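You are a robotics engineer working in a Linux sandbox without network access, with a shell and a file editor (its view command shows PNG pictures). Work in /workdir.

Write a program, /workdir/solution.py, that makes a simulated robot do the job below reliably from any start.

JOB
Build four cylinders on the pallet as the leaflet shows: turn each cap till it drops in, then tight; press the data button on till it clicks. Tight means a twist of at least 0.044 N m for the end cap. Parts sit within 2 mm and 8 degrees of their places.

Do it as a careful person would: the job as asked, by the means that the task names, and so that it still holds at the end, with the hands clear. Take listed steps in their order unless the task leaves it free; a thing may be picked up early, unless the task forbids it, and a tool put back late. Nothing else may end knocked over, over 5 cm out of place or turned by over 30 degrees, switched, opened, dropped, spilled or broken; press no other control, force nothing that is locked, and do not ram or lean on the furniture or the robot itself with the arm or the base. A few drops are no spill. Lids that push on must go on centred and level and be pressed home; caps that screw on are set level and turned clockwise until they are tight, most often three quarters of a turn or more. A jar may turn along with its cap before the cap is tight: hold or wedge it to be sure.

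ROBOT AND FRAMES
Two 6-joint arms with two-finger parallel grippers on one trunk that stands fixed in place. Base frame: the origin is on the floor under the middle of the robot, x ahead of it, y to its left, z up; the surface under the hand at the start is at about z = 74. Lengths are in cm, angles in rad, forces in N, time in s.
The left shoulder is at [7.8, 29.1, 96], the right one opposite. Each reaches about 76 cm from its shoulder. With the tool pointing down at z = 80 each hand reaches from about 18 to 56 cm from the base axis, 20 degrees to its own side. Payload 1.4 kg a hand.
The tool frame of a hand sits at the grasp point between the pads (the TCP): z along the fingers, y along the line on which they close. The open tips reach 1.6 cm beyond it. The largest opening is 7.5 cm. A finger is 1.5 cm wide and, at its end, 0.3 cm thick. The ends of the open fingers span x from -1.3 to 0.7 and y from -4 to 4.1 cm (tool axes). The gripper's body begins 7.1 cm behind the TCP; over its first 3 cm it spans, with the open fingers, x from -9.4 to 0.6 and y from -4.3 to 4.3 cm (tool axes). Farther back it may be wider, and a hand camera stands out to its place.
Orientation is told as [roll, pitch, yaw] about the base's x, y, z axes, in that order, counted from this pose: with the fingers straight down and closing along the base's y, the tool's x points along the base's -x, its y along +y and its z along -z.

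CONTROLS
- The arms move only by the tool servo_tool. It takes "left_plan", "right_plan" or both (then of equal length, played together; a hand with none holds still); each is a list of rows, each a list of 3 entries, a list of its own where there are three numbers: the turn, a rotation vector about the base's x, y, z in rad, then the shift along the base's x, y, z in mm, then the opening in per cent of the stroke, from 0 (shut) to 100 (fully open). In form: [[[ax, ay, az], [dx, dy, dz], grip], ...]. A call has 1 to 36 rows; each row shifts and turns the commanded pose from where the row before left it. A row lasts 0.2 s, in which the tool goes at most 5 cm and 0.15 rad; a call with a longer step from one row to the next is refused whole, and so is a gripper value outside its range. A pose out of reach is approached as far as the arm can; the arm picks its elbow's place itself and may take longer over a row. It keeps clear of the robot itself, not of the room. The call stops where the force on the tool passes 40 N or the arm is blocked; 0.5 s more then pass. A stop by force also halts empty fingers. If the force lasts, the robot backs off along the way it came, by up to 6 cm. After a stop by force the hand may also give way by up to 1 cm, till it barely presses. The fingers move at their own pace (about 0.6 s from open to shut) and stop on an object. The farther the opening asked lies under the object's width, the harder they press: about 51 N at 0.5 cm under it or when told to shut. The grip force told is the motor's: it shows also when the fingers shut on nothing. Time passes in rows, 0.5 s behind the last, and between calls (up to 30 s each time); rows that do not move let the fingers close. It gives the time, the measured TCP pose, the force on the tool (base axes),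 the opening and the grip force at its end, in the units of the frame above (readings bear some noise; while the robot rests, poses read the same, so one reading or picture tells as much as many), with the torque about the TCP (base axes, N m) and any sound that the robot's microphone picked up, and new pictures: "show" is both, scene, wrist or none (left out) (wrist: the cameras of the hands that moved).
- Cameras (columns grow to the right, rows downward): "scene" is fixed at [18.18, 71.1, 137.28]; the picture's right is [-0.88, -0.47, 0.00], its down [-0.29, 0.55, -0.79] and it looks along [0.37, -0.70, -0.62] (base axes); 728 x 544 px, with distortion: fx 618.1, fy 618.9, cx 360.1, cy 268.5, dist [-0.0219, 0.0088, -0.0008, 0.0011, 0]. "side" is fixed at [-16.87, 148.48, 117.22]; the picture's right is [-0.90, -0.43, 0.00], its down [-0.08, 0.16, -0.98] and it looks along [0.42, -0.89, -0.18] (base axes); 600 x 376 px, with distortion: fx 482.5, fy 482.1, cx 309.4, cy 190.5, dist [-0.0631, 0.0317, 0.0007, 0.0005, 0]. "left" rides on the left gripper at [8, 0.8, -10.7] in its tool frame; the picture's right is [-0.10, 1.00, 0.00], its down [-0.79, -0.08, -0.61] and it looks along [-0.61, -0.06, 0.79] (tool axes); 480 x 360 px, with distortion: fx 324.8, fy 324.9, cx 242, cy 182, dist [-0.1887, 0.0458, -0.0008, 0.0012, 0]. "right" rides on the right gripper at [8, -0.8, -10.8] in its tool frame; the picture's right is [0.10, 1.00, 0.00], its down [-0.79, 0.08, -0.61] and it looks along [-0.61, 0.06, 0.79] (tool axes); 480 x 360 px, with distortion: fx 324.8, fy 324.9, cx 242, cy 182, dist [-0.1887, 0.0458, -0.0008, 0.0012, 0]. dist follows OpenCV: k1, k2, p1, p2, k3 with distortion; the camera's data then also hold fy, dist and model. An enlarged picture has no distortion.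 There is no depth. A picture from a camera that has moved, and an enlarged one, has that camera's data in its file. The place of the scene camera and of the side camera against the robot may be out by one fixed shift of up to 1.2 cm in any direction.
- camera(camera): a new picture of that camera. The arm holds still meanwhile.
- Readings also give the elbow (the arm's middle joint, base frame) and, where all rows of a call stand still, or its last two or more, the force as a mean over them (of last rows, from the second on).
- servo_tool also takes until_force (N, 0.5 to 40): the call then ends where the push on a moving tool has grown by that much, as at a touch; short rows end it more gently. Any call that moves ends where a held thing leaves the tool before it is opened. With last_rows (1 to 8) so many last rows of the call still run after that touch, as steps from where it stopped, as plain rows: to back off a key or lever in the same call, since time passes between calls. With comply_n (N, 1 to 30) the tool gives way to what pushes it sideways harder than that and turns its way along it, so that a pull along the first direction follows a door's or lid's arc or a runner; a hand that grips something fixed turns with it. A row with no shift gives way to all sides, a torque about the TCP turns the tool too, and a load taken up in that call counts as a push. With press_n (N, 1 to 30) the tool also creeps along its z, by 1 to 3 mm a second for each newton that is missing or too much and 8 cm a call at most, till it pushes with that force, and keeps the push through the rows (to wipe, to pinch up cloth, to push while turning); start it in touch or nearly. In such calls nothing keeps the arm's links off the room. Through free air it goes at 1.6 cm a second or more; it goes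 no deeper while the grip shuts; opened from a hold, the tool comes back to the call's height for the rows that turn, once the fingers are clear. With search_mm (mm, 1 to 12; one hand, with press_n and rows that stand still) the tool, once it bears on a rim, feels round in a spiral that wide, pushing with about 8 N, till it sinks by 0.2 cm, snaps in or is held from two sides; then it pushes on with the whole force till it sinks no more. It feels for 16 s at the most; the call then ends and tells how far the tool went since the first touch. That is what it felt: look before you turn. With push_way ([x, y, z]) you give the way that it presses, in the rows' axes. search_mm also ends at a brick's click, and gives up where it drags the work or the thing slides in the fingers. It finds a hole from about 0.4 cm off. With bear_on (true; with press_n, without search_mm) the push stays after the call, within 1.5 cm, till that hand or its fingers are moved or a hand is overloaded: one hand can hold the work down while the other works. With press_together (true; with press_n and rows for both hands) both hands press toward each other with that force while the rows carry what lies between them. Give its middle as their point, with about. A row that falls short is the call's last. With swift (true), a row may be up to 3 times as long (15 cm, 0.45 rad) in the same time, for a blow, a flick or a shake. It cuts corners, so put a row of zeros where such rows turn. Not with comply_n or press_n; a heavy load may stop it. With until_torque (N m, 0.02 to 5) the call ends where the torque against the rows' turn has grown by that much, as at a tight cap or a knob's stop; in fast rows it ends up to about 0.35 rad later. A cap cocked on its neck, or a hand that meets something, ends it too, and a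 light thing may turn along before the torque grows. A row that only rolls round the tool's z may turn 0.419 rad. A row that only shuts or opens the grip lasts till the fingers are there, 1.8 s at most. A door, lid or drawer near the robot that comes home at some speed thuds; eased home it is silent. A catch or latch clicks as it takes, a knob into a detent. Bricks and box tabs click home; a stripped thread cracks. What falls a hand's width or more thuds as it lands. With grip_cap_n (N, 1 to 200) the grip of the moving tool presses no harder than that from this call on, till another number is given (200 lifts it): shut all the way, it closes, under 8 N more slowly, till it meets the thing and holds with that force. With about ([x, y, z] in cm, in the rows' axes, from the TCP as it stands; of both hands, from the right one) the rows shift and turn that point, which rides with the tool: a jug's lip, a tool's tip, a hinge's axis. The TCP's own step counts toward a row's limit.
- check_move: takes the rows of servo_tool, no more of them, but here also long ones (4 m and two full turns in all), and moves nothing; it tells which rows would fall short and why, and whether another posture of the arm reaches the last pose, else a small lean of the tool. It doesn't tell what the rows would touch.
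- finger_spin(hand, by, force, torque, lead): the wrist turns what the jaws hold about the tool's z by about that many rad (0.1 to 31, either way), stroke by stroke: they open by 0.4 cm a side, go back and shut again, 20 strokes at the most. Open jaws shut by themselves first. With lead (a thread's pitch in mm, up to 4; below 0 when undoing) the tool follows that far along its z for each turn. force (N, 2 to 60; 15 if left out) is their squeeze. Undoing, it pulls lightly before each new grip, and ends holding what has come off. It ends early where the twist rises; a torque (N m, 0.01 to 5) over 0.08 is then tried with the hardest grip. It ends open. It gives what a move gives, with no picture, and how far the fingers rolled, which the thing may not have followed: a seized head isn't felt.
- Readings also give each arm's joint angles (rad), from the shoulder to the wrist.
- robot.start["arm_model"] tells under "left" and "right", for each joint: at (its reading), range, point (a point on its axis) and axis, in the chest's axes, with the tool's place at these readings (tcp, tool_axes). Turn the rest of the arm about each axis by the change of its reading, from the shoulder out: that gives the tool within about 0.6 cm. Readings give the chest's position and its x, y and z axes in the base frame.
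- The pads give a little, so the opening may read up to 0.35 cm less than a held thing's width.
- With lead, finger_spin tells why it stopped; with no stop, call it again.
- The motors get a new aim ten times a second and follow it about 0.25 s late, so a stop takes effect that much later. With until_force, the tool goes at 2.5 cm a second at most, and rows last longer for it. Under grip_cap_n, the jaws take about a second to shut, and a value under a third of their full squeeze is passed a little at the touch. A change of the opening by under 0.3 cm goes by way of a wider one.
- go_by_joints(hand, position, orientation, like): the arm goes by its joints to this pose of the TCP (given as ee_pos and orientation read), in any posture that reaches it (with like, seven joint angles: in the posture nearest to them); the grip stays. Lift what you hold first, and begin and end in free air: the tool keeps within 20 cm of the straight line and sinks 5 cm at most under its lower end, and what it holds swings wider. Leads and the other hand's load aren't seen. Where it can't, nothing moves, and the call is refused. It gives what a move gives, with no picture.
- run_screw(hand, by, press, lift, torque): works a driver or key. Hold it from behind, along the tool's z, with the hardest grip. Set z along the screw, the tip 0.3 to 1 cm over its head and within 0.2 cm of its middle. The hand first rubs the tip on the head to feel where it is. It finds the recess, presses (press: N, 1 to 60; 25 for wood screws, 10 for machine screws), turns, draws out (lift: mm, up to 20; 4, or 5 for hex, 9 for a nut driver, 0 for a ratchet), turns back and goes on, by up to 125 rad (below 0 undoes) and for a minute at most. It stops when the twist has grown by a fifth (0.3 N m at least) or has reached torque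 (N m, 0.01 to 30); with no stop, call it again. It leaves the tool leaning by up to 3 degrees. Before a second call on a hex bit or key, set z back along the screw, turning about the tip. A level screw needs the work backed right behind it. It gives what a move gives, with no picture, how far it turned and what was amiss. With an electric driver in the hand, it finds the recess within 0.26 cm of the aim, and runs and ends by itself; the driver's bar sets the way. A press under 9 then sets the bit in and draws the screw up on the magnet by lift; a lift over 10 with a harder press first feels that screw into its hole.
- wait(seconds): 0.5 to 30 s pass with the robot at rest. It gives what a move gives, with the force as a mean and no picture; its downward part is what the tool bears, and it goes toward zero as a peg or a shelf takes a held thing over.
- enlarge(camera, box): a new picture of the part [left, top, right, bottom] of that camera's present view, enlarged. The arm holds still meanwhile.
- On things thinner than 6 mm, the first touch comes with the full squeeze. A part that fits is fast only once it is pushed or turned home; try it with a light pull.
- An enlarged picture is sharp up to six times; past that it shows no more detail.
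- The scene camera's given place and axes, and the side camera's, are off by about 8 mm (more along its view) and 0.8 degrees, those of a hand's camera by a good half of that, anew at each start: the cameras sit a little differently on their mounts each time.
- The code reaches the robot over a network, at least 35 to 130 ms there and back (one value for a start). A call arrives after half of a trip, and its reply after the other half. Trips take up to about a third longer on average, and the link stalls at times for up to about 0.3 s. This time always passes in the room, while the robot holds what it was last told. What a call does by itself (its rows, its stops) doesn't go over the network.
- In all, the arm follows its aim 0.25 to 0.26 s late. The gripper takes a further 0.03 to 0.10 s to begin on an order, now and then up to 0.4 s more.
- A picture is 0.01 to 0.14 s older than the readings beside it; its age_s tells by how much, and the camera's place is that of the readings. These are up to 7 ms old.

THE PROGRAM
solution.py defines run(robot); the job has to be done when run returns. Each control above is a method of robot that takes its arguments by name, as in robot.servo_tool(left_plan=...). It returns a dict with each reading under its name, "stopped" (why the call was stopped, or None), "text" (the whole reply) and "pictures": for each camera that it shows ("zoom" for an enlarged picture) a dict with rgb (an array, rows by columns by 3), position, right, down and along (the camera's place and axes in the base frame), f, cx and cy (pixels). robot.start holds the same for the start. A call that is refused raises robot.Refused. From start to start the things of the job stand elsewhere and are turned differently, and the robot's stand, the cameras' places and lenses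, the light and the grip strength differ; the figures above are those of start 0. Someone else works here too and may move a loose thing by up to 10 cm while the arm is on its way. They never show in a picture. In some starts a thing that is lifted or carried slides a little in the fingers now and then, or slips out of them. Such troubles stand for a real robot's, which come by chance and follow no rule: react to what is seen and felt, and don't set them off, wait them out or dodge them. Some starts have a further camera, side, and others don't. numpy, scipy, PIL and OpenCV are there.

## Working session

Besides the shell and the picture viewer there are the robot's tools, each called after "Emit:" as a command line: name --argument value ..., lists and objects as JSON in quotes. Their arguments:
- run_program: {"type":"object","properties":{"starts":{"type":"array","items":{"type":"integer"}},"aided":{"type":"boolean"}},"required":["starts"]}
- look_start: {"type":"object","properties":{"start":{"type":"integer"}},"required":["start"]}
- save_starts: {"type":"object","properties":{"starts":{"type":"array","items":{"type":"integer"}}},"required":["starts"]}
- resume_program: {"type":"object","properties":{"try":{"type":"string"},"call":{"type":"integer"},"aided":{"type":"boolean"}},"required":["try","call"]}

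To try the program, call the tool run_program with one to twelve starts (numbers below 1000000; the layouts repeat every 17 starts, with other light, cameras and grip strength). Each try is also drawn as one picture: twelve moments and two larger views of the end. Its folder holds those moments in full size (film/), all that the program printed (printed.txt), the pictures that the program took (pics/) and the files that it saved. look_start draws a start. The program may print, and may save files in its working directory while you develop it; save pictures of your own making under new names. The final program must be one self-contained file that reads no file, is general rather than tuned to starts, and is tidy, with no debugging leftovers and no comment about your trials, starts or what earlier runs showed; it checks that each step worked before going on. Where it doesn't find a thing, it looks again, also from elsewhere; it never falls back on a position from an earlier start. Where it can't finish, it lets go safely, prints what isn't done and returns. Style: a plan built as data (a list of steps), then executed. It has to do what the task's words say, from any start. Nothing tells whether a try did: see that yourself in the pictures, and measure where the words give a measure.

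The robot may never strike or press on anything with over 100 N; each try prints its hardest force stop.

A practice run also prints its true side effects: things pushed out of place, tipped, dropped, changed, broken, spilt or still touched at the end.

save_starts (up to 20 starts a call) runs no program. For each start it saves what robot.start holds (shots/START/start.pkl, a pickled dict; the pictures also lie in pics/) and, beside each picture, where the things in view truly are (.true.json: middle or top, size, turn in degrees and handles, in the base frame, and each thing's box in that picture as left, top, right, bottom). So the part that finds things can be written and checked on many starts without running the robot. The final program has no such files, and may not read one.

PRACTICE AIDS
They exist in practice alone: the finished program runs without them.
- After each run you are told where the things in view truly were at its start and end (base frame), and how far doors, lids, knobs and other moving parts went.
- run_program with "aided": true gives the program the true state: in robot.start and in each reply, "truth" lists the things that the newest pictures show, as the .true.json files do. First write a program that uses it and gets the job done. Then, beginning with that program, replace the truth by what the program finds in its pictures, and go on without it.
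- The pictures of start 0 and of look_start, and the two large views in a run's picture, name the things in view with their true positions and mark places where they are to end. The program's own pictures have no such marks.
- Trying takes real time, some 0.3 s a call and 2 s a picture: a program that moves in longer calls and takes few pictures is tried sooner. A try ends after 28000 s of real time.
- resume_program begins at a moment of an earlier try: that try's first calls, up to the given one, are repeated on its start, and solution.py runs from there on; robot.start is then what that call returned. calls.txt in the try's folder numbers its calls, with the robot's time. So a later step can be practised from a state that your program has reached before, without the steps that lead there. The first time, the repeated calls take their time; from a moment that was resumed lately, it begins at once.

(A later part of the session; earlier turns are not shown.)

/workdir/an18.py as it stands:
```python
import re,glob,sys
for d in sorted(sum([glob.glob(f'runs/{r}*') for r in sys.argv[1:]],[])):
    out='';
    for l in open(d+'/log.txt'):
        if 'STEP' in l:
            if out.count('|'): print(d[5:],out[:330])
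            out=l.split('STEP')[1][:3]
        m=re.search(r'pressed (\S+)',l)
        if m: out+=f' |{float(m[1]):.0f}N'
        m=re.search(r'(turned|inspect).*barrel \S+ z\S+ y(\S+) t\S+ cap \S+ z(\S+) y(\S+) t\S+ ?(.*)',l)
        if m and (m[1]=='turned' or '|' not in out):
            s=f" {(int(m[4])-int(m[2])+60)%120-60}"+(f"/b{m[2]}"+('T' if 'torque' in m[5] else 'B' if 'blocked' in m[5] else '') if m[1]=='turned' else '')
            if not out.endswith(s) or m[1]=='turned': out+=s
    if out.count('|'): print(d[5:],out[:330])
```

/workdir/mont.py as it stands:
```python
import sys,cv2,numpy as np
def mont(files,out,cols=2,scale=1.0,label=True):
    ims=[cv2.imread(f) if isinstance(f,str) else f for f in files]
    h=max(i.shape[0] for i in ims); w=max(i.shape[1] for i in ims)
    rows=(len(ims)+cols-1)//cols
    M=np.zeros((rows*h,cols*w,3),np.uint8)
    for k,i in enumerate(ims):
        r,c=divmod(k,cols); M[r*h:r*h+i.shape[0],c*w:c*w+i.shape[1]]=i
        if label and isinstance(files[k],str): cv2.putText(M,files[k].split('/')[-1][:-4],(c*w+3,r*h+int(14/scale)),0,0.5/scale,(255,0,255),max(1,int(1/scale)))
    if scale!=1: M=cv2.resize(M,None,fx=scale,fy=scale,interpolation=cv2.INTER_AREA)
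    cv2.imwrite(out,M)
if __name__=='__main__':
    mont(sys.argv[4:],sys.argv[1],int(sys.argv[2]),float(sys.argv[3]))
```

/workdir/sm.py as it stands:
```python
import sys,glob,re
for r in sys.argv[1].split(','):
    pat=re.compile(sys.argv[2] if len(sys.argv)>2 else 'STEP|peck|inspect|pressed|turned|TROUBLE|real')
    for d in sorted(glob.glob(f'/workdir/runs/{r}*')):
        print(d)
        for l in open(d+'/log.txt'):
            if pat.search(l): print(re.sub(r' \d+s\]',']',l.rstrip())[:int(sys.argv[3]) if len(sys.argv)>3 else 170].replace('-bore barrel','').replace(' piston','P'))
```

```bash
cd /workdir && cat src/a_base.py
```

```text
"""Builds four cylinders on the workpiece pallet, in the order of the leaflet.

Every part and the pallet are found by fitting their outlines to enlarged pictures. The arms'
readings are only good for coarse moves, so each grasp and each fit is steered by the hand's own
camera, which sees the fingers, the held part and its place in one picture.

Lengths are in cm, angles in rad, in the robot's base frame.
"""
import copy
import functools
import itertools
import re
from dataclasses import dataclass

import cv2
import numpy as np
from scipy.ndimage import gaussian_filter1d
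from scipy.optimize import linear_sum_assignment
from scipy.spatial import ConvexHull
from scipy.spatial.transform import Rotation

PI = np.pi
UP = np.array([0.0, 0.0, 1.0])
DOWNWARD = np.diag([-1.0, 1.0, -1.0])      # the tool's axes with the fingers straight down
TABLE = 74.0
CRUISE = 86.5                              # the height at which the hands travel
HOVER = 5.0                                # the distance from which a part is looked at
WORK_AREA = ((15.5, 80.0), (-50.0, 50.0))
STATION = 30.0                             # from the middle of the work place to either yellow tape
MIDDLES = np.arange(-40.0, 40.0, 0.25)     # the y at which that middle may lie
BEAM = ((-20.0, -42.0, 80.0), (16.0, 42.0, 85.5))      # the corners of the frame that bears the arms

# The pallet, in its own frame, whose origin is the foot of the pin.
PLATE = 78.15
PLATE_HALF = (5.655, 8.385)
PLATE_CORNER = 1.02
PLATE_THICKNESS = 1.45
POCKETS = ((3.357, 5.622), (-3.357, -5.622), (3.357, -5.622), (-3.357, 5.622))
POCKET_RADIUS = 2.09
POCKET_DEPTH = 0.7
BARREL_TOP = 1.8
PIN = len(POCKETS)                         # the pin counts as the fifth place

# The hand, in the tool frame.
STROKE = 7.5
TIP_Z, TIP_NEAR, TIP_FAR = 1.6, 0.55, -0.65
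JOINTS = [0, 1, 3, 4, 5, 6]                # which of the joint readings belong to real joints
STIFFNESS = np.array([8e3, 8e3, 8e3, 1e3, 1e3, 1e3])   # of the joints, N cm per rad
GIVE = 12.0                                # how far an arm may be aimed beyond what it presses on
PLAY = np.radians([0.5, 1.0, 1.5, 3.0, 3.0, 3.0])      # how far the joints may stand off their readings

# What the colour does across an edge, going outward: a gradient in RGB, or ANY.
ANY = np.zeros(3)
LIGHTER = np.full(3, 0.5)
DARKER = -LIGHTER
BRASSIER = np.array([0.7, 0.0, -0.7])


class Trouble(Exception):
    """A step did not go as it should."""


# ------------------------------------------------------------------------------------ geometry

def unit(v):
    return v / np.maximum(np.linalg.norm(v, axis=-1, keepdims=True), 1e-9)


def norm(v):
    return float(np.linalg.norm(v))


def wrap(angle):
    return (angle + PI) % (2 * PI) - PI


def rot(vector):
    return cv2.Rodrigues(np.asarray(vector, float))[0]


def rotvec(matrix):
    return Rotation.from_matrix(matrix).as_rotvec()


def heading(angle):
    return np.array([np.cos(angle), np.sin(angle), 0.0])


def bearing(v):
    return float(np.arctan2(v[1], v[0]))


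def turn_onto(a, b):
    """The shortest rotation that takes the direction a to the direction b."""
    axis = np.cross(a, b)
    return rot(unit(axis) * np.arctan2(norm(axis), a @ b))


def tool_axes(yaw, lean):
    """Fingers that close level and point down, leaning away from the robot toward the yaw."""
    return rot(UP * yaw) @ rot([0.0, -lean, 0.0]) @ DOWNWARD


def yaw_and_lean(axes):
    yaw = bearing(np.cross(axes[:, 1], UP))
    return yaw, float(np.arctan2(axes[:, 2] @ heading(yaw), -axes[2, 2]))


class Pose:
    """A rigid transform; `@` chains poses or maps points."""

    def __init__(self, p=(0.0, 0.0, 0.0), R=None):
        self.p = np.array(p, float)
        self.R = np.eye(3) if R is None else np.array(R, float)

    def __matmul__(self, other):
        if isinstance(other, Pose):
            return Pose(self.p + self.R @ other.p, self.R @ other.R)
        return np.asarray(other, float) @ self.R.T + self.p

    def inv(self):
        return Pose(-self.p @ self.R, self.R.T)

    def shifted(self, by):
        return Pose(self.p + by, self.R)

    def turned(self, rotation, about):
        return Pose(about + rotation @ (self.p - about), rotation @ self.R)

    @property
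    def axis(self):
        return self.R[:, 2]

    @property
    def tilt(self):
        return float(np.arccos(np.clip(self.R[2, 2], -1.0, 1.0)))


def circle(radius, z, count=12):
    angles = np.arange(count) * 2 * PI / count
    return np.stack([radius * np.cos(angles), radius * np.sin(angles), np.full(count, z)], 1)


def solid(points, margin=0.0):
    """The convex hull of the points, as rows [n, d] with n.x + d <= 0 inside."""
    planes = np.unique(ConvexHull(points).equations.round(5), axis=0)
    return planes - [0.0, 0.0, 0.0, margin]


def drum(pose, radius, low, high):
    """A cylinder about the pose's axis, as a solid."""
    normals = np.vstack([circle(1.0, 0.0, 16), UP, -UP]) @ pose.R.T
    reach = np.r_[np.full(16, radius), high, -low]
    return np.column_stack([normals, -normals @ pose.p - reach])


def box_distance(points, low, high):
    beyond = np.maximum(np.subtract(low, points), np.subtract(points, high))
    return np.linalg.norm(beyond.clip(0.0), axis=-1) + beyond.max(-1).clip(None, 0.0)


def hidden(points, eye, solids):
    """Which of the points lie behind or inside one of the solids, seen from the eye."""
    result = np.zeros(len(points), bool)
    for planes in solids:
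        outside = points @ planes[:, :3].T + planes[:, 3]
        slope = (eye - points) @ planes[:, :3].T
        crossing = -outside / np.where(np.abs(slope) < 1e-9, 1e-9, slope)
        enters = np.where(slope < 0, crossing, 0.0).max(1).clip(0.0)
        leaves = np.where(slope >= 0, crossing, 1.0).min(1).clip(None, 1.0)
        result |= enters < leaves
    return result


# ------------------------------------------------------------------------------------ outlines
# An outline is an array of samples [point, tangent, outward, cue] in the thing's own frame.

def arc(radius, z, cue, middle=0.0, half=PI, centre=(0.0, 0.0)):
    count = max(8, int(half / PI * (20 + 16 * radius)))
    angles = middle + half * ((2 * np.arange(count) + 1) / count - 1)
    outward = np.stack([np.cos(angles), np.sin(angles), np.zeros(count)], 1)
    return np.hstack([np.r_[centre, z] + radius * outward, np.cross(UP, outward), outward,
                      np.tile(cue, (count, 1))])


def segment(a, b, outward, cue, count=10):
    a, b = np.array(a, float), np.array(b, float)
    points = a + (np.arange(count)[:, None] + 0.5) / count * (b - a)
    return np.hstack([points, np.tile(np.r_[unit(b - a), outward, cue], (count, 1))])


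def round_outline(edges, eye, centre=(0.0, 0.0, 0.0)):
    """The outline of a turned part; its near and far arcs and its flanks face the eye."""
    centre = np.array(centre, float)
    toward = bearing(eye - centre)
    pieces = []
    for where, radius, z, cue in edges:
        spread = np.arccos(min(radius / max(norm((eye - centre)[:2]), 1e-3), 0.95))
        if where == "flanks":
            for outward in (heading(toward + spread), heading(toward - spread)):
                pieces.append(segment(radius * outward + UP * z[0], radius * outward + UP * z[1],
                                      outward, cue, int(4 + 4 * (z[1] - z[0]))))
        else:
            middle, half = {"ring": (0.0, PI), "near": (toward, 0.92 * spread),
                            "far": (toward + PI, 0.97 * (PI - spread))}[where]
            pieces.append(arc(radius, z, cue, middle, half))
    outline = np.vstack(pieces)
    outline[:, :3] += centre
    return outline


def coil_outline(count=240):
    """The spring's wire: three and a half rising turns, and a level half turn at either end."""
    turns = np.linspace(0.0, 4.5, count)
    outward = np.stack([np.cos(2 * PI * turns), np.sin(2 * PI * turns), np.zeros(count)], 1)
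    points = 0.705 * outward + np.outer(np.interp(turns, [0.5, 4.0], [0.04, 1.56]), UP)
    return np.hstack([points, unit(np.gradient(points, axis=0)), outward, np.zeros((count, 3))])


def pallet_outline(filled, eye):
    """The plate, by its lower edge on the near sides, and each pocket or what stands in it."""
    (hx, hy), corner = PLATE_HALF, PLATE_CORNER
    half = np.array([[hx, corner - hy, 0], [hx, hy - corner, 0], [hx - corner, hy, 0], [corner - hx, hy, 0]])
    corners = np.vstack([half, -half])
    pieces = []
    for a, b in zip(corners, np.roll(corners, -1, 0)):
        outward = unit(np.cross(b - a, UP))
        down, cue = (UP * PLATE_THICKNESS, DARKER) if (eye - a) @ outward > 0 else (0.0, ANY)
        pieces.append(segment(a - down, b - down, outward, cue, int(2 + 2 * norm(b - a))))
    for centre, parts in zip(POCKETS, filled):
        if not parts:
            pieces.append(arc(POCKET_RADIUS, 0.0, LIGHTER, centre=centre))
            continue
        edges = [("near", 2.055, POCKET_DEPTH, ANY), ("flanks", 2.0, (0.9, 2.3), ANY)]
        edges += ([("far", 2.0, POCKET_DEPTH + CAP.seat + CAP.height, ANY)] if parts[-1] is CAP
                  else [("far", 2.0, 2.5, ANY), ("ring", 1.258, 2.32, DARKER)])
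        pieces.append(round_outline(edges, eye, np.r_[centre, -POCKET_DEPTH]))
    return np.vstack(pieces + [round_outline(kind.edges[:3], eye) for kind in filled[PIN]])


def pallet_solids(pose, filled):
    """What stands on the pallet and hides its edges."""
    solids = [drum(pose @ Pose(np.r_[centre, 0.0]), 1.88, 0.0, 2.2 if parts[-1] is CAP else 1.7)
              for centre, parts in zip(POCKETS, filled) if parts]
    return solids + [drum(pose, 1.0, 0.1, 1.15)] * bool(filled[PIN])


def pallet_screen(pose, filled):
    """The pallet and what stands on it, taken generously, as what hides the table behind."""
    hx, hy = np.add(PLATE_HALF, 0.5)
    body = solid(pose @ list(itertools.product((-hx, hx), (-hy, hy), (TABLE - PLATE, 0.3))))
    return [body] + [drum(pose @ Pose(np.r_[centre, 0.0]), 2.5, 0.0, 2.5)
                     for centre, parts in zip(POCKETS, filled) if parts]


def finger_corners(side, width):
    """One finger, as the corners of a convex body in the tool frame."""
    corners = np.array([[TIP_NEAR, 0, TIP_Z], [TIP_FAR, 0, TIP_Z], [TIP_NEAR, 0.29, TIP_Z],
                        [TIP_FAR, 0.25, TIP_Z], [0.6, 0.76, -1.1], [-3.1, 0.3, -1.1],
                        [0.6, 0, -1.1], [-3.1, 0, -1.1]])
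    root = np.array([[0.7, 0, -6.4], [0.7, 2.9, -6.4], [-8.0, 0, -6.4], [-8.0, 1.5, -6.4]])
    return [(body + [0, width / 2, 0]) * [1, side, 1]
            for body in (corners, np.vstack([corners[4:], root]))]


def finger_outline(width):
    pieces = []
    for s in (1, -1):
        y = s * width / 2
        tip, knee, root = (np.array(corner) for corner in (
            [TIP_NEAR, y + s * 0.29, TIP_Z], [0.6, y + s * 0.76, -1.1], [0.65, y + s * 1.76, -3.5]))
        pieces += [segment(tip + 0.1 * (knee - tip), knee + 0.1 * (tip - knee), [0, s, 0], LIGHTER, 16),
                   segment(knee + 0.1 * (root - knee), root, [0, s, 0], LIGHTER, 16),
                   segment([TIP_NEAR, y + s * 0.05, TIP_Z], [TIP_NEAR, y + s * 0.22, TIP_Z], UP, LIGHTER, 5)]
    return np.vstack(pieces)


# --------------------------------------------------------------------------------------- parts

@dataclass(eq=False)
class Kind:
    """A kind of part. Its own frame lies in the middle of its underside."""
    name: str
    count: int
    radius: float
    height: float
    width: float               # between the fingers
    bite: float                # how far the fingertips reach below its top
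    squeeze: float             # N
    span: float                # the opening at which the fingertips bear on its top
    mouth: float               # its height over the plate when it meets the rim of its place,
    let_go: float              # when the fingers may open,
    seat: float                # and when it is home
    hue: tuple = None          # degrees
    pallor: float = 0.4        # the least saturation of its colour
    edges: tuple = ()          # (where, radius, z, cue)
    bodies: tuple = ()         # (radius, low, high) of what hides its own edges
    foot: float = 0.0          # the height from which it has its full radius

    def outline(self, eye):
        return round_outline(self.edges, eye)

    def solids(self, pose):
        return [drum(pose, *body) for body in self.bodies]

    def ball(self, place, margin):
        """A ball about the part as it stands at the place."""
        return place + UP * self.height / 2, np.hypot(self.radius, self.height / 2) + margin

    def hull(self, pose, margin=0.0):
        return drum(pose, self.radius + margin, self.foot - margin, self.height + margin)


def barrel(name, hue, pallor, bore):
    return Kind(name, count=2, radius=2.0, height=2.5, width=4.0, bite=1.2, squeeze=30.0, span=3.3,
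                mouth=0.0, let_go=-POCKET_DEPTH, seat=-POCKET_DEPTH, hue=hue, pallor=pallor, edges=(
                    ("flanks", 2.0, (0.2, 2.3), ANY), ("near", 2.0, 0.06, ANY), ("far", 1.995, 2.5, ANY),
                    ("near", 2.005, 2.48, ANY), ("ring", 1.258, 2.32, DARKER), ("ring", bore, 2.295, LIGHTER)))


def piston(name, hue, radius):
    return Kind(name, count=2, radius=radius, height=2.2, width=0.82, bite=0.7, squeeze=15.0, span=0.1,
                mouth=1.62, let_go=0.8, seat=-0.43, hue=hue, bodies=((0.36, 0.5, 2.1),), edges=(
                    ("flanks", 0.407, (0.7, 2.0), ANY), ("near", radius, 0.01, ANY),
                    ("far", radius, 0.43, ANY), ("ring", 0.149, 2.2, ANY), ("far", 0.36, 2.18, ANY)))


WIDE_BARREL = barrel("wide-bore barrel", (13, 31), 0.5, 1.028)
NARROW_BARREL = barrel("narrow-bore barrel", (112, 162), 0.33, 0.83)
LARGE_PISTON = piston("large piston", (-14, 11), 1.0)
SMALL_PISTON = piston("small piston", (30, 50), 0.793)
SPRING = Kind("spring", count=4, radius=0.75, height=1.6, width=1.5, bite=0.55, squeeze=14.0, span=1.1,
              mouth=1.78, let_go=1.05, seat=0.0, hue=(29, 50), pallor=0.17, edges=(
                  ("far", 0.75, 1.52, -BRASSIER), ("near", 0.75, 0.08, -BRASSIER),
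                  ("near", 0.66, 1.52, BRASSIER), ("far", 0.66, 0.08, BRASSIER)))
BUTTON = Kind("data button", count=1, radius=1.11, height=1.34, width=2.2, bite=0.65, squeeze=40.0, span=0.6,
              mouth=0.62, let_go=0.0, seat=0.0, hue=(46, 66), edges=(
                  ("flanks", 1.108, (0.2, 1.1), ANY), ("near", 1.108, 0.02, ANY), ("far", 1.108, 1.23, ANY),
                  ("ring", 0.604, 1.34, DARKER), ("ring", 0.701, 1.34, LIGHTER)))
CAP = Kind("end cap", count=4, radius=2.0, height=0.8, width=4.0, bite=0.25, squeeze=30.0, span=2.2,
           mouth=1.82, let_go=1.82, seat=1.45, foot=0.47, edges=(
               ("far", 2.023, 0.778, ANY), ("near", 2.023, 0.755, ANY), ("near", 2.023, 0.45, ANY),
               ("near", 0.472, 0.77, ANY)))
KINDS = (BUTTON, WIDE_BARREL, NARROW_BARREL, LARGE_PISTON, SMALL_PISTON, SPRING, CAP)
```

```bash
cd /workdir && for r in runs/043_* runs/044_*; do n=$(basename $r); python3 sm.py $n 'regrip|lifted' 200 | awk -v n=$n '{ if ($2=="regrip") last=$0; if ($2=="lifted") { split($6,a,"z"); if ($4=="barrel" && a[2]+0>78.85) print n, last, "\n    ", $0; c++ } } END {print n, "lifts", c}'; done 2>&1 | cut -c1-200; python3 an18.py 044 2>&1 | cut -c1-200 | head -70
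```

```text
043_start34 lifts 5
043_start39 lifts 5
043_start41 lifts 4
043_start43 [1082] regrip 3.81 [-0.12,0.23,-0.01] 2.32 barrel 31.7,-4.2 z78.8 y95 t3 cap 31.8,-4.2 z80.1 y12 t3 
     [1083] lifted 3.81 barrel 31.6,-4.3 z79.2 y95 t3 cap 31.7,-4.3 z80.5 y12 t3
043_start43 lifts 8
043_start46 lifts 4
043_start47 lifts 5
043_start48 lifts 
043_start50 lifts 2
043_start53 lifts 5
043_start55 lifts 8
043_start61 lifts 3
043_start66 lifts 5
044_start52 [850] regrip 3.88 [-0.07,0.26,-0.24] 2.21 barrel 42.1,7.9 z78.8 y-23 t1 cap 42.0,7.9 z80.4 y89 t5 
     [851] lifted 3.88 barrel 42.2,7.9 z79.3 y-23 t1 cap 42.0,7.9 z81.0 y89 t6
044_start52 lifts 9
044_start54 lifts 8
044_start57 lifts 1
044_start59 lifts 6
044_start60 lifts 5
044_start62 [923] regrip 3.86 [0.2,0.01,-0.03] 2.46 barrel 44.3,18.4 z78.8 y-32 t1 cap 44.3,18.4 z80.1 y-122 t1 
     [924] lifted 3.86 barrel 44.2,18.4 z79.1 y-32 t1 cap 44.2,18.4 z80.4 y-122 t1
044_start62 lifts 7
044_start64 lifts 6
044_start65 lifts 5
044_start67 lifts 5
044_start70 lifts 5
044_start72 lifts 6
044_start78 lifts 3
044_start52  2  |10N
044_start52  16 |14N |14N |14N
044_start52  18 37 |14N 21/b-123 5/b-124 -8/b-125 -8/b-128 |14N -8/b-130T |14N -8/b-132T
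044_start52  20 40 |14N 24/b67 7/b66 -5/b64 -5/b62 |14N -5/b61T |14N -5/b60T
044_start52  22 -29 |14N -31/b63T |14N -32/b62T
044_start54  2  |10N
044_start54  16 44 |14N 27/b93 11/b92 -1/b90 -1/b87 |14N -1/b86T |14N -2/b86T
044_start54  18 46 |14N 30/b-102 13/b-103 1/b-105 1/b-110 |14N 1/b-110T |14N 1/b-111T
044_start54  20 44 |14N 29/b153 12/b152 0/b150 0/b143 |14N 0/b142T |14N -1/b142T
044_start54  22 |14N |14N |14N
044_start57  2  |10N
044_start57  16 30 |14N 14/b-49 -3/b-50 -16/b-51 -15/b-53 |14N -15/b-56T |14N -15/b-57T
044_start57  18 |14N |14N |14N
044_start57  20 -56 |14N 47/b-173 30/b-174 19/b-176 19/b179 |14N 19/b179T |14N 19/b178T
044_start57  22 -60 |14N 43/b98 27/b97 15/b95 15/b91 |14N 16/b88T |14N 15/b88T
044_start59  2  |10N
044_start59  16 44 |14N 28/b166 11/b165 0/b162 -1/b160 |14N -1/b157 -1/b154 |14N -1/b153T |14N 0/b152T
044_start59  18 -59 |14N 45/b-100 28/b-100 17/b-102 16/b-104 |14N 17/b-105T |14N 17/b-109 17/b-112 17/b-114 17/b-116 |14N 17/b-117T |14N 17/b-120 17/b-124 17/b-126 17/b-128 |14N 17/b-129T |14N 16/b-12
044_start59  20 45 |14N 28/b162 12/b161 0/b159T |14N 0/b159T
044_start59  22 |14N |14N |14N |14N |14N
044_start60  2  |10N
044_start60  16 |14N |14N |14N
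044_start60  18 51 |14N 34/b145 17/b144 6/b142 7/b137 |14N 6/b137T |14N 7/b136T
044_start60  20 49 |14N 34/b38 17/b37 5/b35 4/b34 |14N 5/b33T |14N 4/b33T
044_start60  22 38 |14N 21/b17 4/b16 -7/b14T |14N -7/b14T
044_start62  2  |10N |18N
044_start62  16 38 |14N 21/b18 5/b17 -8/b16 -8/b15 |14N -7/b14T |14N -8/b14T
044_start62  18 -59 |14N 45/b131 27/b131 16/b128 16/b125 |14N 16/b124T |14N 16/b123T
044_start62  20 29 |14N 13/b-62 -3/b-63 -16/b-65 -16/b-68 |14N -16/b-69T |14N -16/b-72T
044_start62  22 |14N |14N |14N
044_start64  2  |10N
044_start64  16 55 |14N 39/b-117 22/b-117 11/b-119T |14N 11/b-121T
044_start64  18 |14N |14N |14N
044_start64  20 27 |14N 11/b-39 -6/b-40 -18/b-42 -18/b-46 |14N -19/b-46T |14N -19/b-49T
044_start64  22 39 |14N 20/b4B |14N 4/b2 -5/b-3B -6/b-9B -5/b-14B |14N -5/b-13T |14N -5/b-14T
044_start65  2  |10N
044_start65  16 46 |14N 29/b-68 13/b-69 0/b-70 0/b-73 |14N 0/b-76 0/b-79 0/b-81 |14N 0/b-83T |14N 0/b-83T
044_start65  18 |14N |14N |14N
044_start65  20 47 |14N 30/b-25 14/b-25 3/b-27T |14N 2/b-27T
044_start65  22 38 |14N 22/b31 5/b31 -7/b29T |14N -6/b28T
044_start67  2  |10N
044_start67  16 44 |14N 28/b-158 12/b-159 -1/b-160 0/b-165 |14N -1/b-165T |14N -1/b-166T
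044_start67  18 -59 |14N 45/b140 29/b139 17/b137 17/b132 |14N 17/b131T |14N 17/b130T
044_start67  20 |14N |14N |14N
044_start67  22 39 |14N 23/b-156 6/b-157 -5/b-159T |14N -5/b-162T
044_start70  2  |10N
044_start70  16 42 |14N 19/b114B 16/b110B 8/b108B -1/b104B |14N 0/b101B -3/b96B -3/b89T |14N -4/b88B |14N -3/b88B -3/b88B -3/b82T |14N -3/b81B -3/b75B -4/b67T
044_start70  18 58 |14N 42/b52B 26/b50B 18/b47B 13/b42T |14N 13/b40T
044_start70  20 |14N |14N |14N
044_start70  22 29 |14N 12/b31 -5/b30 -16/b28 -15/b24 |14N -15/b23T |14N -15/b21T
044_start72  2  |10N
044_start72  16 33 |14N 11/b-109B 11/b-108B 10/b-108B 0/b-110B |14N 0/b-110B |14N -12/b-112B -12/b-115B |14N -12/b-115B -12/b-116B |14N -12/b-118B -12/b-122B -12/b-130B -12/b-137B |14N -12/b-137B -12/
044_start72  18 |14N |14N |14N
044_start72  20 55 |14N 39/b-177 22/b-178 10/b180 10/b176 |14N 10/b172T |14N 10/b170T
044_start72  22 -60 |14N 43/b-5 27/b-6 15/b-8 15/b-11 |14N 15/b-12T |14N 15/b-13T
044_start78  2  |10N
044_start78  16 |14N |14N |14N
044_start78  18 39 |14N 22/b178 6/b177 -6/b175 -7/b172 |14N -6/b169T |14N -6/b165T
044_start78  20 -55 |14N 49/b45 32/b44 19/b41 19/b25 |14N 19/b21T |14N 19/b18T
044_start78  22 49 |14N 32/b52 16/b51 4/b49T |14N 3/b46T
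```

```bash
cd /workdir && cat src/b_vision.py
```

```text
# -------------------------------------------------------------------------------------- seeing

class Shot:
    """An enlarged picture, which has no distortion, and the pose of the camera that took it."""

    def __init__(self, picture, camera):
        self.rgb = np.asarray(picture["rgb"], np.float32)
        self.camera = camera
        self.f = float(picture["f"])
        self.centre = np.array([picture["cx"], picture["cy"]], float)
        self.size = np.array(self.rgb.shape[1::-1])
        self.tones = None

    def project(self, points):
        seen = (np.asarray(points, float) - self.camera.p) @ self.camera.R
        return seen[..., :2] / np.maximum(seen[..., 2:], 1e-3) * self.f + self.centre

    def on_plane(self, pixel, z):
        """The point at height z that shows at the pixel; far away if the ray does not sink."""
        ray = self.camera.R @ np.r_[(np.asarray(pixel) - self.centre) / self.f, 1.0]
        return self.camera.p + ray * (z - self.camera.p[2]) / min(ray[2], -1e-3)

    def scale(self, point):
        """Pixels to the cm at the point."""
        return self.f / max((point - self.camera.p) @ self.camera.axis, 1.0)

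    def shows(self, pixels, margin=4.0):
        return ((pixels > margin) & (pixels < self.size - 1 - margin)).all(-1)

    def colours(self):
        """Hue (degrees, -60 to 300), saturation and value, with the colour cast taken out."""
        if self.tones is None:
            rgb = cv2.GaussianBlur(self.rgb, (0, 0), 0.7)
            few = rgb[::4, ::4].reshape(-1, 3)
            grey = few[(np.ptp(few, axis=1) < 0.16 * few.max(1)) & (few.max(1) > 90)]
            if len(grey) > 200:
                cast = np.median(grey, 0)
                rgb = rgb * np.clip(cast.mean() / cast, 0.94, 1.06).astype(np.float32)
            hue, saturation, value = cv2.split(cv2.cvtColor(rgb, cv2.COLOR_RGB2HSV))
            self.tones = (hue + 60) % 360 - 60, saturation, value
        return self.tones

    def wire(self, point):
        """A picture in which brass wire near the point stands out as ridges."""
        hue, saturation, _ = self.colours()
        brass = 100 * np.exp(-((hue - 40) / 12) ** 4) * np.clip(saturation / 0.45, 0, 1) ** 2
        thick = max(0.028 * self.scale(point), 0.7)
        return cv2.GaussianBlur(brass, (0, 0), thick) - cv2.GaussianBlur(brass, (0, 0), 2.5 * thick)

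    def from_above(self, xs, ys, z):
        """The picture laid flat on a level plane: rows along x, columns along y."""
        grid = np.stack(np.broadcast_arrays(xs[:, None], ys[None, :], z), -1)
        pixels = self.project(grid)
        return sample(self.rgb, pixels), self.shows(pixels)


def sample(image, pixels):
    pixels = np.clip(pixels, -1e4, 1e4).astype(np.float32)
    return cv2.remap(image, pixels[..., 0], pixels[..., 1], cv2.INTER_LINEAR,
                     borderMode=cv2.BORDER_REPLICATE)


def visible_part(shot, outline, pose, solids):
    """The samples that the shot shows: their points, pixels, outward normals and cues."""
    points = pose @ outline[:, :3]
    pixels = shot.project(points)
    along = unit(shot.project(points + 0.01 * outline[:, 3:6] @ pose.R.T) - pixels)
    normals = along[:, ::-1] * [1, -1]
    outward = shot.project(points + 0.01 * outline[:, 6:9] @ pose.R.T) - pixels
    normals *= np.where((outward * normals).sum(1) < 0, -1, 1)[:, None]
    keep = shot.shows(pixels) & ~hidden(points, shot.camera.p, solids)
    return points[keep], pixels[keep], normals[keep], outline[keep, 9:]


def edge_strength(gradient, cues):
    """How well colour gradients [sample, place, rgb] match the samples' cues."""
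    return np.where(cues.any(1)[:, None], (gradient * cues[:, None]).sum(2),
                    0.8 * np.linalg.norm(gradient, axis=2))


def nearest_edges(image, pixels, normals, cues, reach):
    """How far along each normal the best edge (in a grey picture: ridge) lies; NaN for none."""
    steps = np.arange(-np.ceil(reach) - 3, np.ceil(reach) + 3.1, 0.5)
    across = pixels[:, None] + steps[None, :, None] * normals[:, None]
    along = (normals[:, ::-1] * [1, -1])[:, None]
    profile = sum(sample(image, across + k * along) for k in (-1.5, 0.0, 1.5)) / 3
    if image.ndim == 2:
        strength = gaussian_filter1d(profile, 1.5, axis=1)
    else:
        strength = edge_strength(2 * gaussian_filter1d(profile, 2.0, axis=1, order=1), cues)
    before, here, after = strength[:, :-2], strength[:, 1:-1], strength[:, 2:]
    steps = steps[1:-1]
    peak = (here >= before) & (here > after) & (here > 1.6) & (np.abs(steps) <= reach)
    score = np.where(peak, np.sqrt(np.abs(here)) * np.exp(-1.5 * (steps / reach) ** 2), 0.0)
    best = np.arange(len(pixels)), score.argmax(1)
    bend = np.minimum(before[best] - 2 * here[best] + after[best], -1e-6)
    found = steps[best[1]] + 0.25 * (before[best] - after[best]) / bend
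    return np.where(score[best] > 0, found, np.nan)


@dataclass
class Match:
    """A fitted pose; `quality` is the share of the visible outline that lies on edges."""
    pose: Pose
    quality: float = 0.0
    samples: int = 0

    @property
    def weight(self):
        return (self.quality - 0.45) * self.samples

    def good(self, least=0.55):
        return self.quality >= least and self.samples >= 18


def fit(views, start, prior, spread, reach):
    """Pulls outlines onto the edges in pictures.

    A view is (shot, image, outline_for(eye), solids_for(pose)). The pose is kept near the prior
    by `spread`: three lengths and three angles in the thing's own axes. `reach` is in cm.
    """
    pose, weight = start, np.asarray(spread, float) ** -2
    for share in (1.0, 1.0, 0.6, 0.4, 0.25, 0.0, 0.0, None):
        rows, misses, reaches = [], [], []
        for shot, image, outline_for, solids_for in views:
            points, pixels, normals, cues = visible_part(
                shot, outline_for(pose.inv() @ shot.camera.p), pose, solids_for(pose))
            if len(points) < 8:
                continue
            span = max(2.5, max((share or 0.0) * reach, 0.04) * shot.scale(pose.p))
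            motions = [np.broadcast_to(a, points.shape) for a in pose.R.T]
            motions += [np.cross(a, points - pose.p) for a in pose.R.T]
            rows.append(np.stack([((shot.project(points + 1e-3 * m) - pixels) * normals).sum(1)
                                  for m in motions], 1) * 1e3)
            misses.append(nearest_edges(image, pixels, normals, cues, span))
            reaches.append(np.full(len(points), span))
        if not rows:
            return Match(start)
        slopes, miss, span = np.vstack(rows), np.concatenate(misses), np.concatenate(reaches)
        found, miss = np.isfinite(miss), np.nan_to_num(miss)
        if share is None:
            return Match(pose, float((found & (np.abs(miss) < 0.45 * span)).mean()), len(miss))
        off = np.r_[(pose.p - prior.p) @ pose.R, rotvec(prior.R.T @ pose.R)]
        step = np.zeros(6)
        for tight in (1.0, 0.5, 0.33, 0.25):
            noise = np.maximum(tight * span, 0.7)
            trust = found / (1 + ((miss - slopes @ step) / noise) ** 2) ** 2 / noise ** 2
            trust *= min(1.0, 120 / len(miss))
            step = np.linalg.solve(slopes.T @ (slopes * trust[:, None]) + np.diag(weight),
                                   slopes.T @ (trust * miss) - weight * off)
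        pose = pose @ Pose(step[:3], rot(step[3:]))


def best_shift(shot, image, outline, pose, solids, radius, plane):
    """Slides the outline in the plane of two axes; returns its best score and the pose that has it."""
    points, _, normals, cues = visible_part(shot, outline, pose, solids)
    if len(points) < 8:
        return 0.0, pose
    scale = shot.scale(pose.p)
    pace = max(1.0, 0.035 * scale, radius * scale / 22)
    steps = np.arange(-np.ceil(radius * scale / pace), np.ceil(radius * scale / pace) + 1) * pace / scale
    shifts = np.stack(np.meshgrid(steps, steps), -1).reshape(-1, 2) @ plane.T
    places = shot.project(points[:, None] + shifts[None])
    if image.ndim == 2:
        strength = sample(image, places)
    else:
        soft = cv2.GaussianBlur(image, (0, 0), 0.6 * pace)
        aside = pace * normals[:, None]
        strength = edge_strength(sample(soft, places + aside) - sample(soft, places - aside), cues)
    score = (strength / (np.abs(strength) + 14.0)).mean(0)
    score -= 0.03 * (shifts ** 2).sum(1) / steps[-1] ** 2
    return float(score.max()), pose.shifted(shifts[score.argmax()])


def fit_part(shot, kind, guess, spread, radius, solids=()):
    """Fits a part that lies within `radius` of the guess, as the shot sees it."""
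    coil = kind is SPRING and unit(shot.camera.p - guess.p) @ guess.axis < 0.92    # from above it is a tube
    image, outline_for = (shot.wire(guess.p), lambda eye: coil_outline()) if coil else (shot.rgb, kind.outline)
    view = shot, image, outline_for, lambda pose: kind.solids(pose) + list(solids)
    reach = 0.1 if coil else 0.14
    matches = [fit([view], guess, guess, spread, reach)]
    if not matches[0].good(0.8):
        outline = outline_for(guess.inv() @ shot.camera.p)
        starts = [best_shift(shot, image, outline, guess @ Pose(R=rot(UP * spin)),
                             kind.solids(guess) + list(solids), radius, shot.camera.R[:, :2])
                  for spin in np.arange(12 if coil else 1) * PI / 6]
        matches += [fit([view], start, Pose(guess.p, start.R), spread, reach)
                    for _, start in sorted(starts, key=lambda s: -s[0])[:3]]
    return max(matches, key=lambda match: match.quality)


def fit_fingers(views):
    """Fits the fingers, in the tool frame, to views from a camera whose place is roughly known."""
    matches = []
    for (shot, image, outline_for, _), nearer in itertools.product(views, (0.0, 0.8, -0.8)):
        guess = Pose(nearer * unit(shot.camera.p))
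        match = Match(best_shift(shot, image, outline_for(None), guess, [], 1.8, shot.camera.R[:, :2])[1])
        for reach in (0.4, 0.15):
            match = fit(views, match.pose, Pose(), [0.5, 0.5, 0.5, 0.005, 0.005, 0.005], reach)
        matches.append(match)
    return max(matches, key=lambda match: match.quality)


def fit_pallet(shots, filled, guess, spread, reach, solids=()):
    views = [(shot, shot.rgb, lambda eye: pallet_outline(filled, eye),
              lambda pose: pallet_solids(pose, filled) + list(solids)) for shot in shots]
    return fit(views, guess, guess, spread, reach)


def settle_pallet(shot, filled, guess, solids):
    """Fits the pallet from a rough guess."""
    for reach in (0.6, 0.45, 0.3):
        match = fit_pallet([shot], filled, guess, [1, 1, 1.5, 0.06, 0.06, 0.06], reach, solids)
        guess = match.pose
    return match


def pallet_near(shot, filled, guess, radius, solids):
    """The best match of the pallet within the radius and 7 degrees of the guess, however much is hidden."""
    outline = pallet_outline(filled, guess.inv() @ shot.camera.p)
    poses = [guess @ Pose(R=rot(UP * yaw)) for yaw in np.linspace(-0.12, 0.12, 9)]
    starts = [best_shift(shot, shot.rgb, outline, pose, pallet_solids(pose, filled) + solids, radius, pose.R[:, :2])
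              for pose in poses]
    best = Match(guess)
    for _, start in sorted(starts, key=lambda start: -start[0])[:4]:
        if not best.good(0.8):
            best = max(best, settle_pallet(shot, filled, start, solids), key=lambda match: match.quality)
    return best


def ring_scores(shot, xs, ys, z, radius, cue):
    """For each point of a level plane, how much of a circle about it is an edge (0 to 1).

    The cue is 1 where the outside is the lighter, -1 where it is the darker, 0 for any change.
    """
    pace = xs[1] - xs[0]
    flat, shown = shot.from_above(xs, ys, z)
    flat = cv2.GaussianBlur(flat, (0, 0), 0.9)
    slope = cv2.Sobel(flat, -1, 0, 1) + 1j * cv2.Sobel(flat, -1, 1, 0)
    slope = slope.mean(2) if cue else (slope ** 2).mean(2)
    slope *= shown / (np.abs(slope) + (14.0 if cue else 400.0))
    offsets = np.arange(-int(radius / pace) - 3, int(radius / pace) + 4) * pace
    around = offsets[:, None] + 1j * offsets[None, :]
    band = np.exp(-((np.abs(around) - radius) / pace) ** 2)
    kernel = band / band.sum() * np.exp(1j * np.angle(around) * (1 if cue else 2)) * (cue or 1)
    return sum(cv2.filter2D(part(slope).astype(np.float32), -1, part(kernel).astype(np.float32),
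                            borderType=cv2.BORDER_CONSTANT) for part in (np.real, np.imag))


def peaks(scores, apart, least, most):
    """The places of the highest local maxima."""
    top = (scores >= cv2.dilate(scores, np.ones((apart, apart)))) & (scores > least)
    places = np.argwhere(top)
    chosen = []
    for place in places[np.argsort(-scores[top])]:
        if all(np.abs(place - other).max() > apart // 2 for other in chosen):
            chosen.append(place)
        if len(chosen) == most:
            break
    return chosen


def pallet_candidates(shot, filled, area, most=2):
    """Scores and poses within the area at which the pockets, or what is in them, match the picture."""
    pace, rim = 0.15, 60
    xs, ys = (np.arange(low - rim * pace, high + rim * pace, pace) for low, high in area)
    looks = [(PLATE, POCKET_RADIUS, 1) if not parts
             else (PLATE - POCKET_DEPTH + 2.8, 2.0, -1) if parts[-1] is CAP
             else (PLATE - POCKET_DEPTH + 2.5, 1.95, 0) for parts in filled[:PIN]]
    rings = {}
    for look in set(looks):
        scores = ring_scores(shot, xs, ys, *look)
        rings[look] = cv2.dilate(scores, np.ones((5, 5))) + 0.2 * cv2.blur(scores, (3, 3))
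    best = np.full((len(xs) - 2 * rim, len(ys) - 2 * rim), -9.0, np.float32)
    yaws = np.zeros_like(best)
    for yaw in np.arange(0.0, 2 * PI, 0.04):
        total = 0.0
        for look, centre in zip(looks, POCKETS):
            i, j = (rim + (rot(UP * yaw) @ np.r_[centre, 0.0])[:2] / pace).round().astype(int)
            total = total + rings[look][i:i + best.shape[0], j:j + best.shape[1]]
        yaws[total > best] = yaw
        best = np.maximum(best, total)
    return [(best[i, j], Pose([xs[i + rim], ys[j + rim], PLATE], rot(UP * yaws[i, j])))
            for i, j in peaks(best, 13, 0.7, most)]


def tape_scores(shot, pallet):
    """For each of the MIDDLES, how much yellow tape shows where the work place would then end."""
    xs = pallet.p[0] + np.arange(-15.0, 15.0, 0.5)
    scores = 0.0
    for ys in (MIDDLES - STATION, MIDDLES + STATION):
        pixels = shot.project(np.stack(np.broadcast_arrays(xs[:, None], ys[None, :], TABLE), -1))
        hue, saturation, _ = (sample(tone, pixels) for tone in shot.colours())
        scores += ((np.abs(hue - 56) < 12) & (saturation > 0.35) & shot.shows(pixels)).mean(0)
    return gaussian_filter1d(scores, 5.0) * (np.abs(MIDDLES - pallet.p[1]) < 15.0)


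def around(point, reach):
    return [(value - reach, value + reach) for value in point[:2]]


def cap_candidates(shot, area):
    pace = 0.1
    xs, ys = (np.arange(low - 2.5, high + 2.5, pace) for low, high in area)
    z = TABLE + CAP.height
    rims = cv2.dilate(ring_scores(shot, xs, ys, z, 1.97, -1), np.ones((3, 3)))
    holes = cv2.dilate(ring_scores(shot, xs, ys, z, 0.45, 1), np.ones((5, 5)))
    return [np.array([xs[i], ys[j], TABLE]) for i, j in peaks(np.minimum(rims, holes), 25, 0.33, 8)]


def candidates(shot, kind, area=WORK_AREA):
    """Places on the table within the area where the picture suggests a part of this kind."""
    if kind is CAP:
        return cap_candidates(shot, area)
    hue, saturation, value = shot.colours()
    mask = ((hue > kind.hue[0]) & (hue < kind.hue[1]) & (saturation > kind.pallor)
            & (value * saturation > 14)).astype(np.uint8)
    middle = TABLE + 0.45 * kind.height
    scale = shot.scale(shot.on_plane(shot.size * [0.5, 0.3], middle))
    gap = int((0.6 if kind is SPRING else 0.25) * scale) * 2 + 1
    mask = cv2.morphologyEx(mask, cv2.MORPH_CLOSE, cv2.getStructuringElement(cv2.MORPH_ELLIPSE, (gap, gap)))
    if kind in (BUTTON, SPRING):       # their colour is near that of the tape on the table
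        depth = cv2.distanceTransform(mask, cv2.DIST_L2, 5)
        spots = [(place[::-1], depth[tuple(place)] ** 2 * PI)
                 for place in peaks(depth, int(kind.radius * scale) * 2 + 1, 0.3 * kind.radius * scale, 30)]
    else:
        _, _, stats, centres = cv2.connectedComponentsWithStats(mask)
        spots = zip(centres[1:], stats[1:, cv2.CC_STAT_AREA])
    places = []
    for pixel, size in spots:
        point = shot.on_plane(pixel, middle)
        share = size / (PI * (kind.radius * shot.scale(point)) ** 2)
        if ((0.5 if kind is BUTTON else 0.3) < share < 2.8
                and all(low < value < high for value, (low, high) in zip(point, area))):
            places.append(np.r_[point[:2], TABLE])
    return places


def has_its_colour(shot, kind, pose):
    """Whether the part's top, where it is fitted, has the colour of its kind."""
    if kind is SPRING:
        points = coil_outline()[:, :3]
    else:
        radius, z = {CAP: (1.2, 0.8), BUTTON: (0.85, 1.33), WIDE_BARREL: (1.87, 2.5),
                     NARROW_BARREL: (1.87, 2.5)}.get(kind, (0.7 * kind.radius, 0.42))
        points = circle(radius, z, 24)
    pixels = shot.project(pose @ points)[None]
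    hue, saturation, value = (sample(tone, pixels)[0] for tone in shot.colours())
    if kind is CAP:
        around = sample(shot.colours()[2], shot.project(pose @ circle(2.9, 0.0, 24))[None])
        return bool(np.median(saturation) < 0.2 and (pose.p[2] > PLATE or np.median(value) > np.percentile(around, 40)))
    return bool(((hue > kind.hue[0] - 3) & (hue < kind.hue[1] + 3)
                 & (saturation > 0.8 * kind.pallor)).mean() > 0.45)


def told_pose(picture):
    """The pose of a picture's camera, as the robot tells it."""
    u, _, v = np.linalg.svd(np.array([picture[axis] for axis in ("right", "down", "along")]).T)
    return Pose(picture["position"], u @ v)


class Eye:
    """A camera that takes enlarged pictures. Its pose is put right by level things that it sees."""

    def __init__(self, robot, name):
        picture = robot.start["pictures"][name]
        self.robot, self.name = robot, name
        self.camera = told_pose(picture)
        self.f = float(picture["f"])
        self.centre = np.array([picture["cx"], picture["cy"]], float)
        self.bulge = np.array(picture.get("dist", np.zeros(2)))[:2]
        self.size = np.array(np.shape(picture["rgb"])[1::-1], float)

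    def call(self, control, **arguments):
        try:
            return control(**arguments)
        except self.robot.Refused as refusal:
            raise Trouble(f"the robot refused a call: {refusal}") from refusal

    def enlarge(self, middle, width):
        half = self.size / 2 * np.clip(width / self.size[0], 1 / 6, 1.0)
        middle = np.clip(middle, half, self.size - half)
        box = [int(round(value)) for value in np.r_[middle - half, middle + half]]
        picture = self.call(self.robot.enlarge, camera=self.name, box=box)["pictures"]["zoom"]
        return Shot(picture, self.viewpoint(picture))

    def viewpoint(self, picture):
        return self.camera

    def pixel(self, point):
        seen = self.camera.inv() @ point
        flat = seen[:2] / max(seen[2], 1.0)
        square = min(flat @ flat, 1.5)
        return self.centre + self.f * flat * (1 + self.bulge[0] * square + self.bulge[1] * square ** 2)

    def look(self, *balls):
        """The whole view, or the part of it that holds these (middle, radius) balls."""
        if not balls:
            return self.enlarge(self.size / 2, self.size[0])
        corners = np.array([self.pixel(middle) + side * radius * self.f / norm(middle - self.camera.p)
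                            for middle, radius in balls for side in (1, -1)])
        return self.enlarge((corners.min(0) + corners.max(0)) / 2,
                            (np.ptp(corners, axis=0) / self.size).max() * self.size[0])

    def solids(self):
        """What of the robot itself hides the view."""
        return []

    def level(self, seen, z):
        """Takes note that a thing seen at this pose stands upright at z; returns its true pose."""
        turn = turn_onto(seen.axis, UP)
        change = Pose().turned(turn, seen.p).shifted(UP * (z - seen.p[2]))
        self.camera = change @ self.camera
        return change @ seen

    def grounded(self, pose, level):
        """Where the line of sight to an upright part meets the table, be the camera level or not."""
        ray = (np.eye(3) if level else turn_onto(pose.axis, UP)) @ (pose.p - self.camera.p)
        return self.camera.p + ray * (TABLE - self.camera.p[2]) / ray[2]

    def find_pallet(self, shot, filled, area, facing):
        """The best match of the pallet within the area, turned by halves so as to face that way."""
        best, askew = Match(Pose()), copy.copy(shot)
        for tilts in ([UP * 0.0], circle(0.07, 0.0, 6)):   # the camera may be tilted against its reading
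            guesses = []
            for tilt in tilts:
                change = Pose().turned(rot(tilt), shot.camera.p)
                askew.camera = change @ shot.camera
                guesses += [(score, change.inv() @ pose) for score, pose in pallet_candidates(askew, filled, area)]
            for _, guess in sorted(guesses, key=lambda guess: -guess[0])[:4]:
                if guess.R[:, 0] @ facing < 0:
                    guess = guess @ Pose(R=rot(UP * PI))
                close = self.look((guess.p, 10.0)) if shot.scale(guess.p) < 12 else shot
                match = settle_pallet(close, filled, guess, self.solids())
                if match.samples > 80 and match.quality > best.quality:
                    best = match
                if best.good(0.7):
                    return best
        return best

    def examine(self, shot, kind, place, slack, screen):
        """The match of a part that stands about at this place on the table, or None."""
        if shot.scale(place) < 24 / kind.radius or not shot.shows(shot.project(place), 2.5 * shot.scale(place)):
            shot = self.look(kind.ball(place, 0.7))
        spread, solids = [slack, slack, slack, 0.04, 0.04, 1.0], self.solids() + screen
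        match = fit_part(shot, kind, Pose(place), spread, 0.6, solids)
        for nearer in (0.0, 1.2, -1.2):
            if match.good(0.33) and not match.good(0.82):
                guess = match.pose.shifted(nearer * unit(shot.camera.p - match.pose.p))
                match = max(match, fit_part(shot, kind, guess, spread, 0.3, solids), key=lambda m: m.quality)
        upright = match.pose.tilt < 0.15 and abs(match.pose.p[2] - TABLE) < 3.2 * slack
        return match if match.good(0.68) and upright and has_its_colour(shot, kind, match.pose) else None
```

```bash
cd /workdir && cat pv.py | head -30; python3 pv.py 044_start52:854 044_start52:860 044_start52:876 044_start52:1925 044_start52:1606 044_start52:1654
```

```text
import sys
exec(open('offline.py').read())
from mont import mont
ims=[]
for a in sys.argv[1:]:
    r,c=a.split(':'); pm=picmap(r); c=min(pm,key=lambda k:abs(k-int(c)))
    im=cv2.imread(pm[c][:-4]+'png'); im=cv2.resize(im,(800,600),interpolation=cv2.INTER_CUBIC)
    cv2.putText(im,f'{r}:{c}',(5,25),0,0.8,(255,0,255),2); ims.append(im)
mont(ims,'m.png',2,1.0)
```

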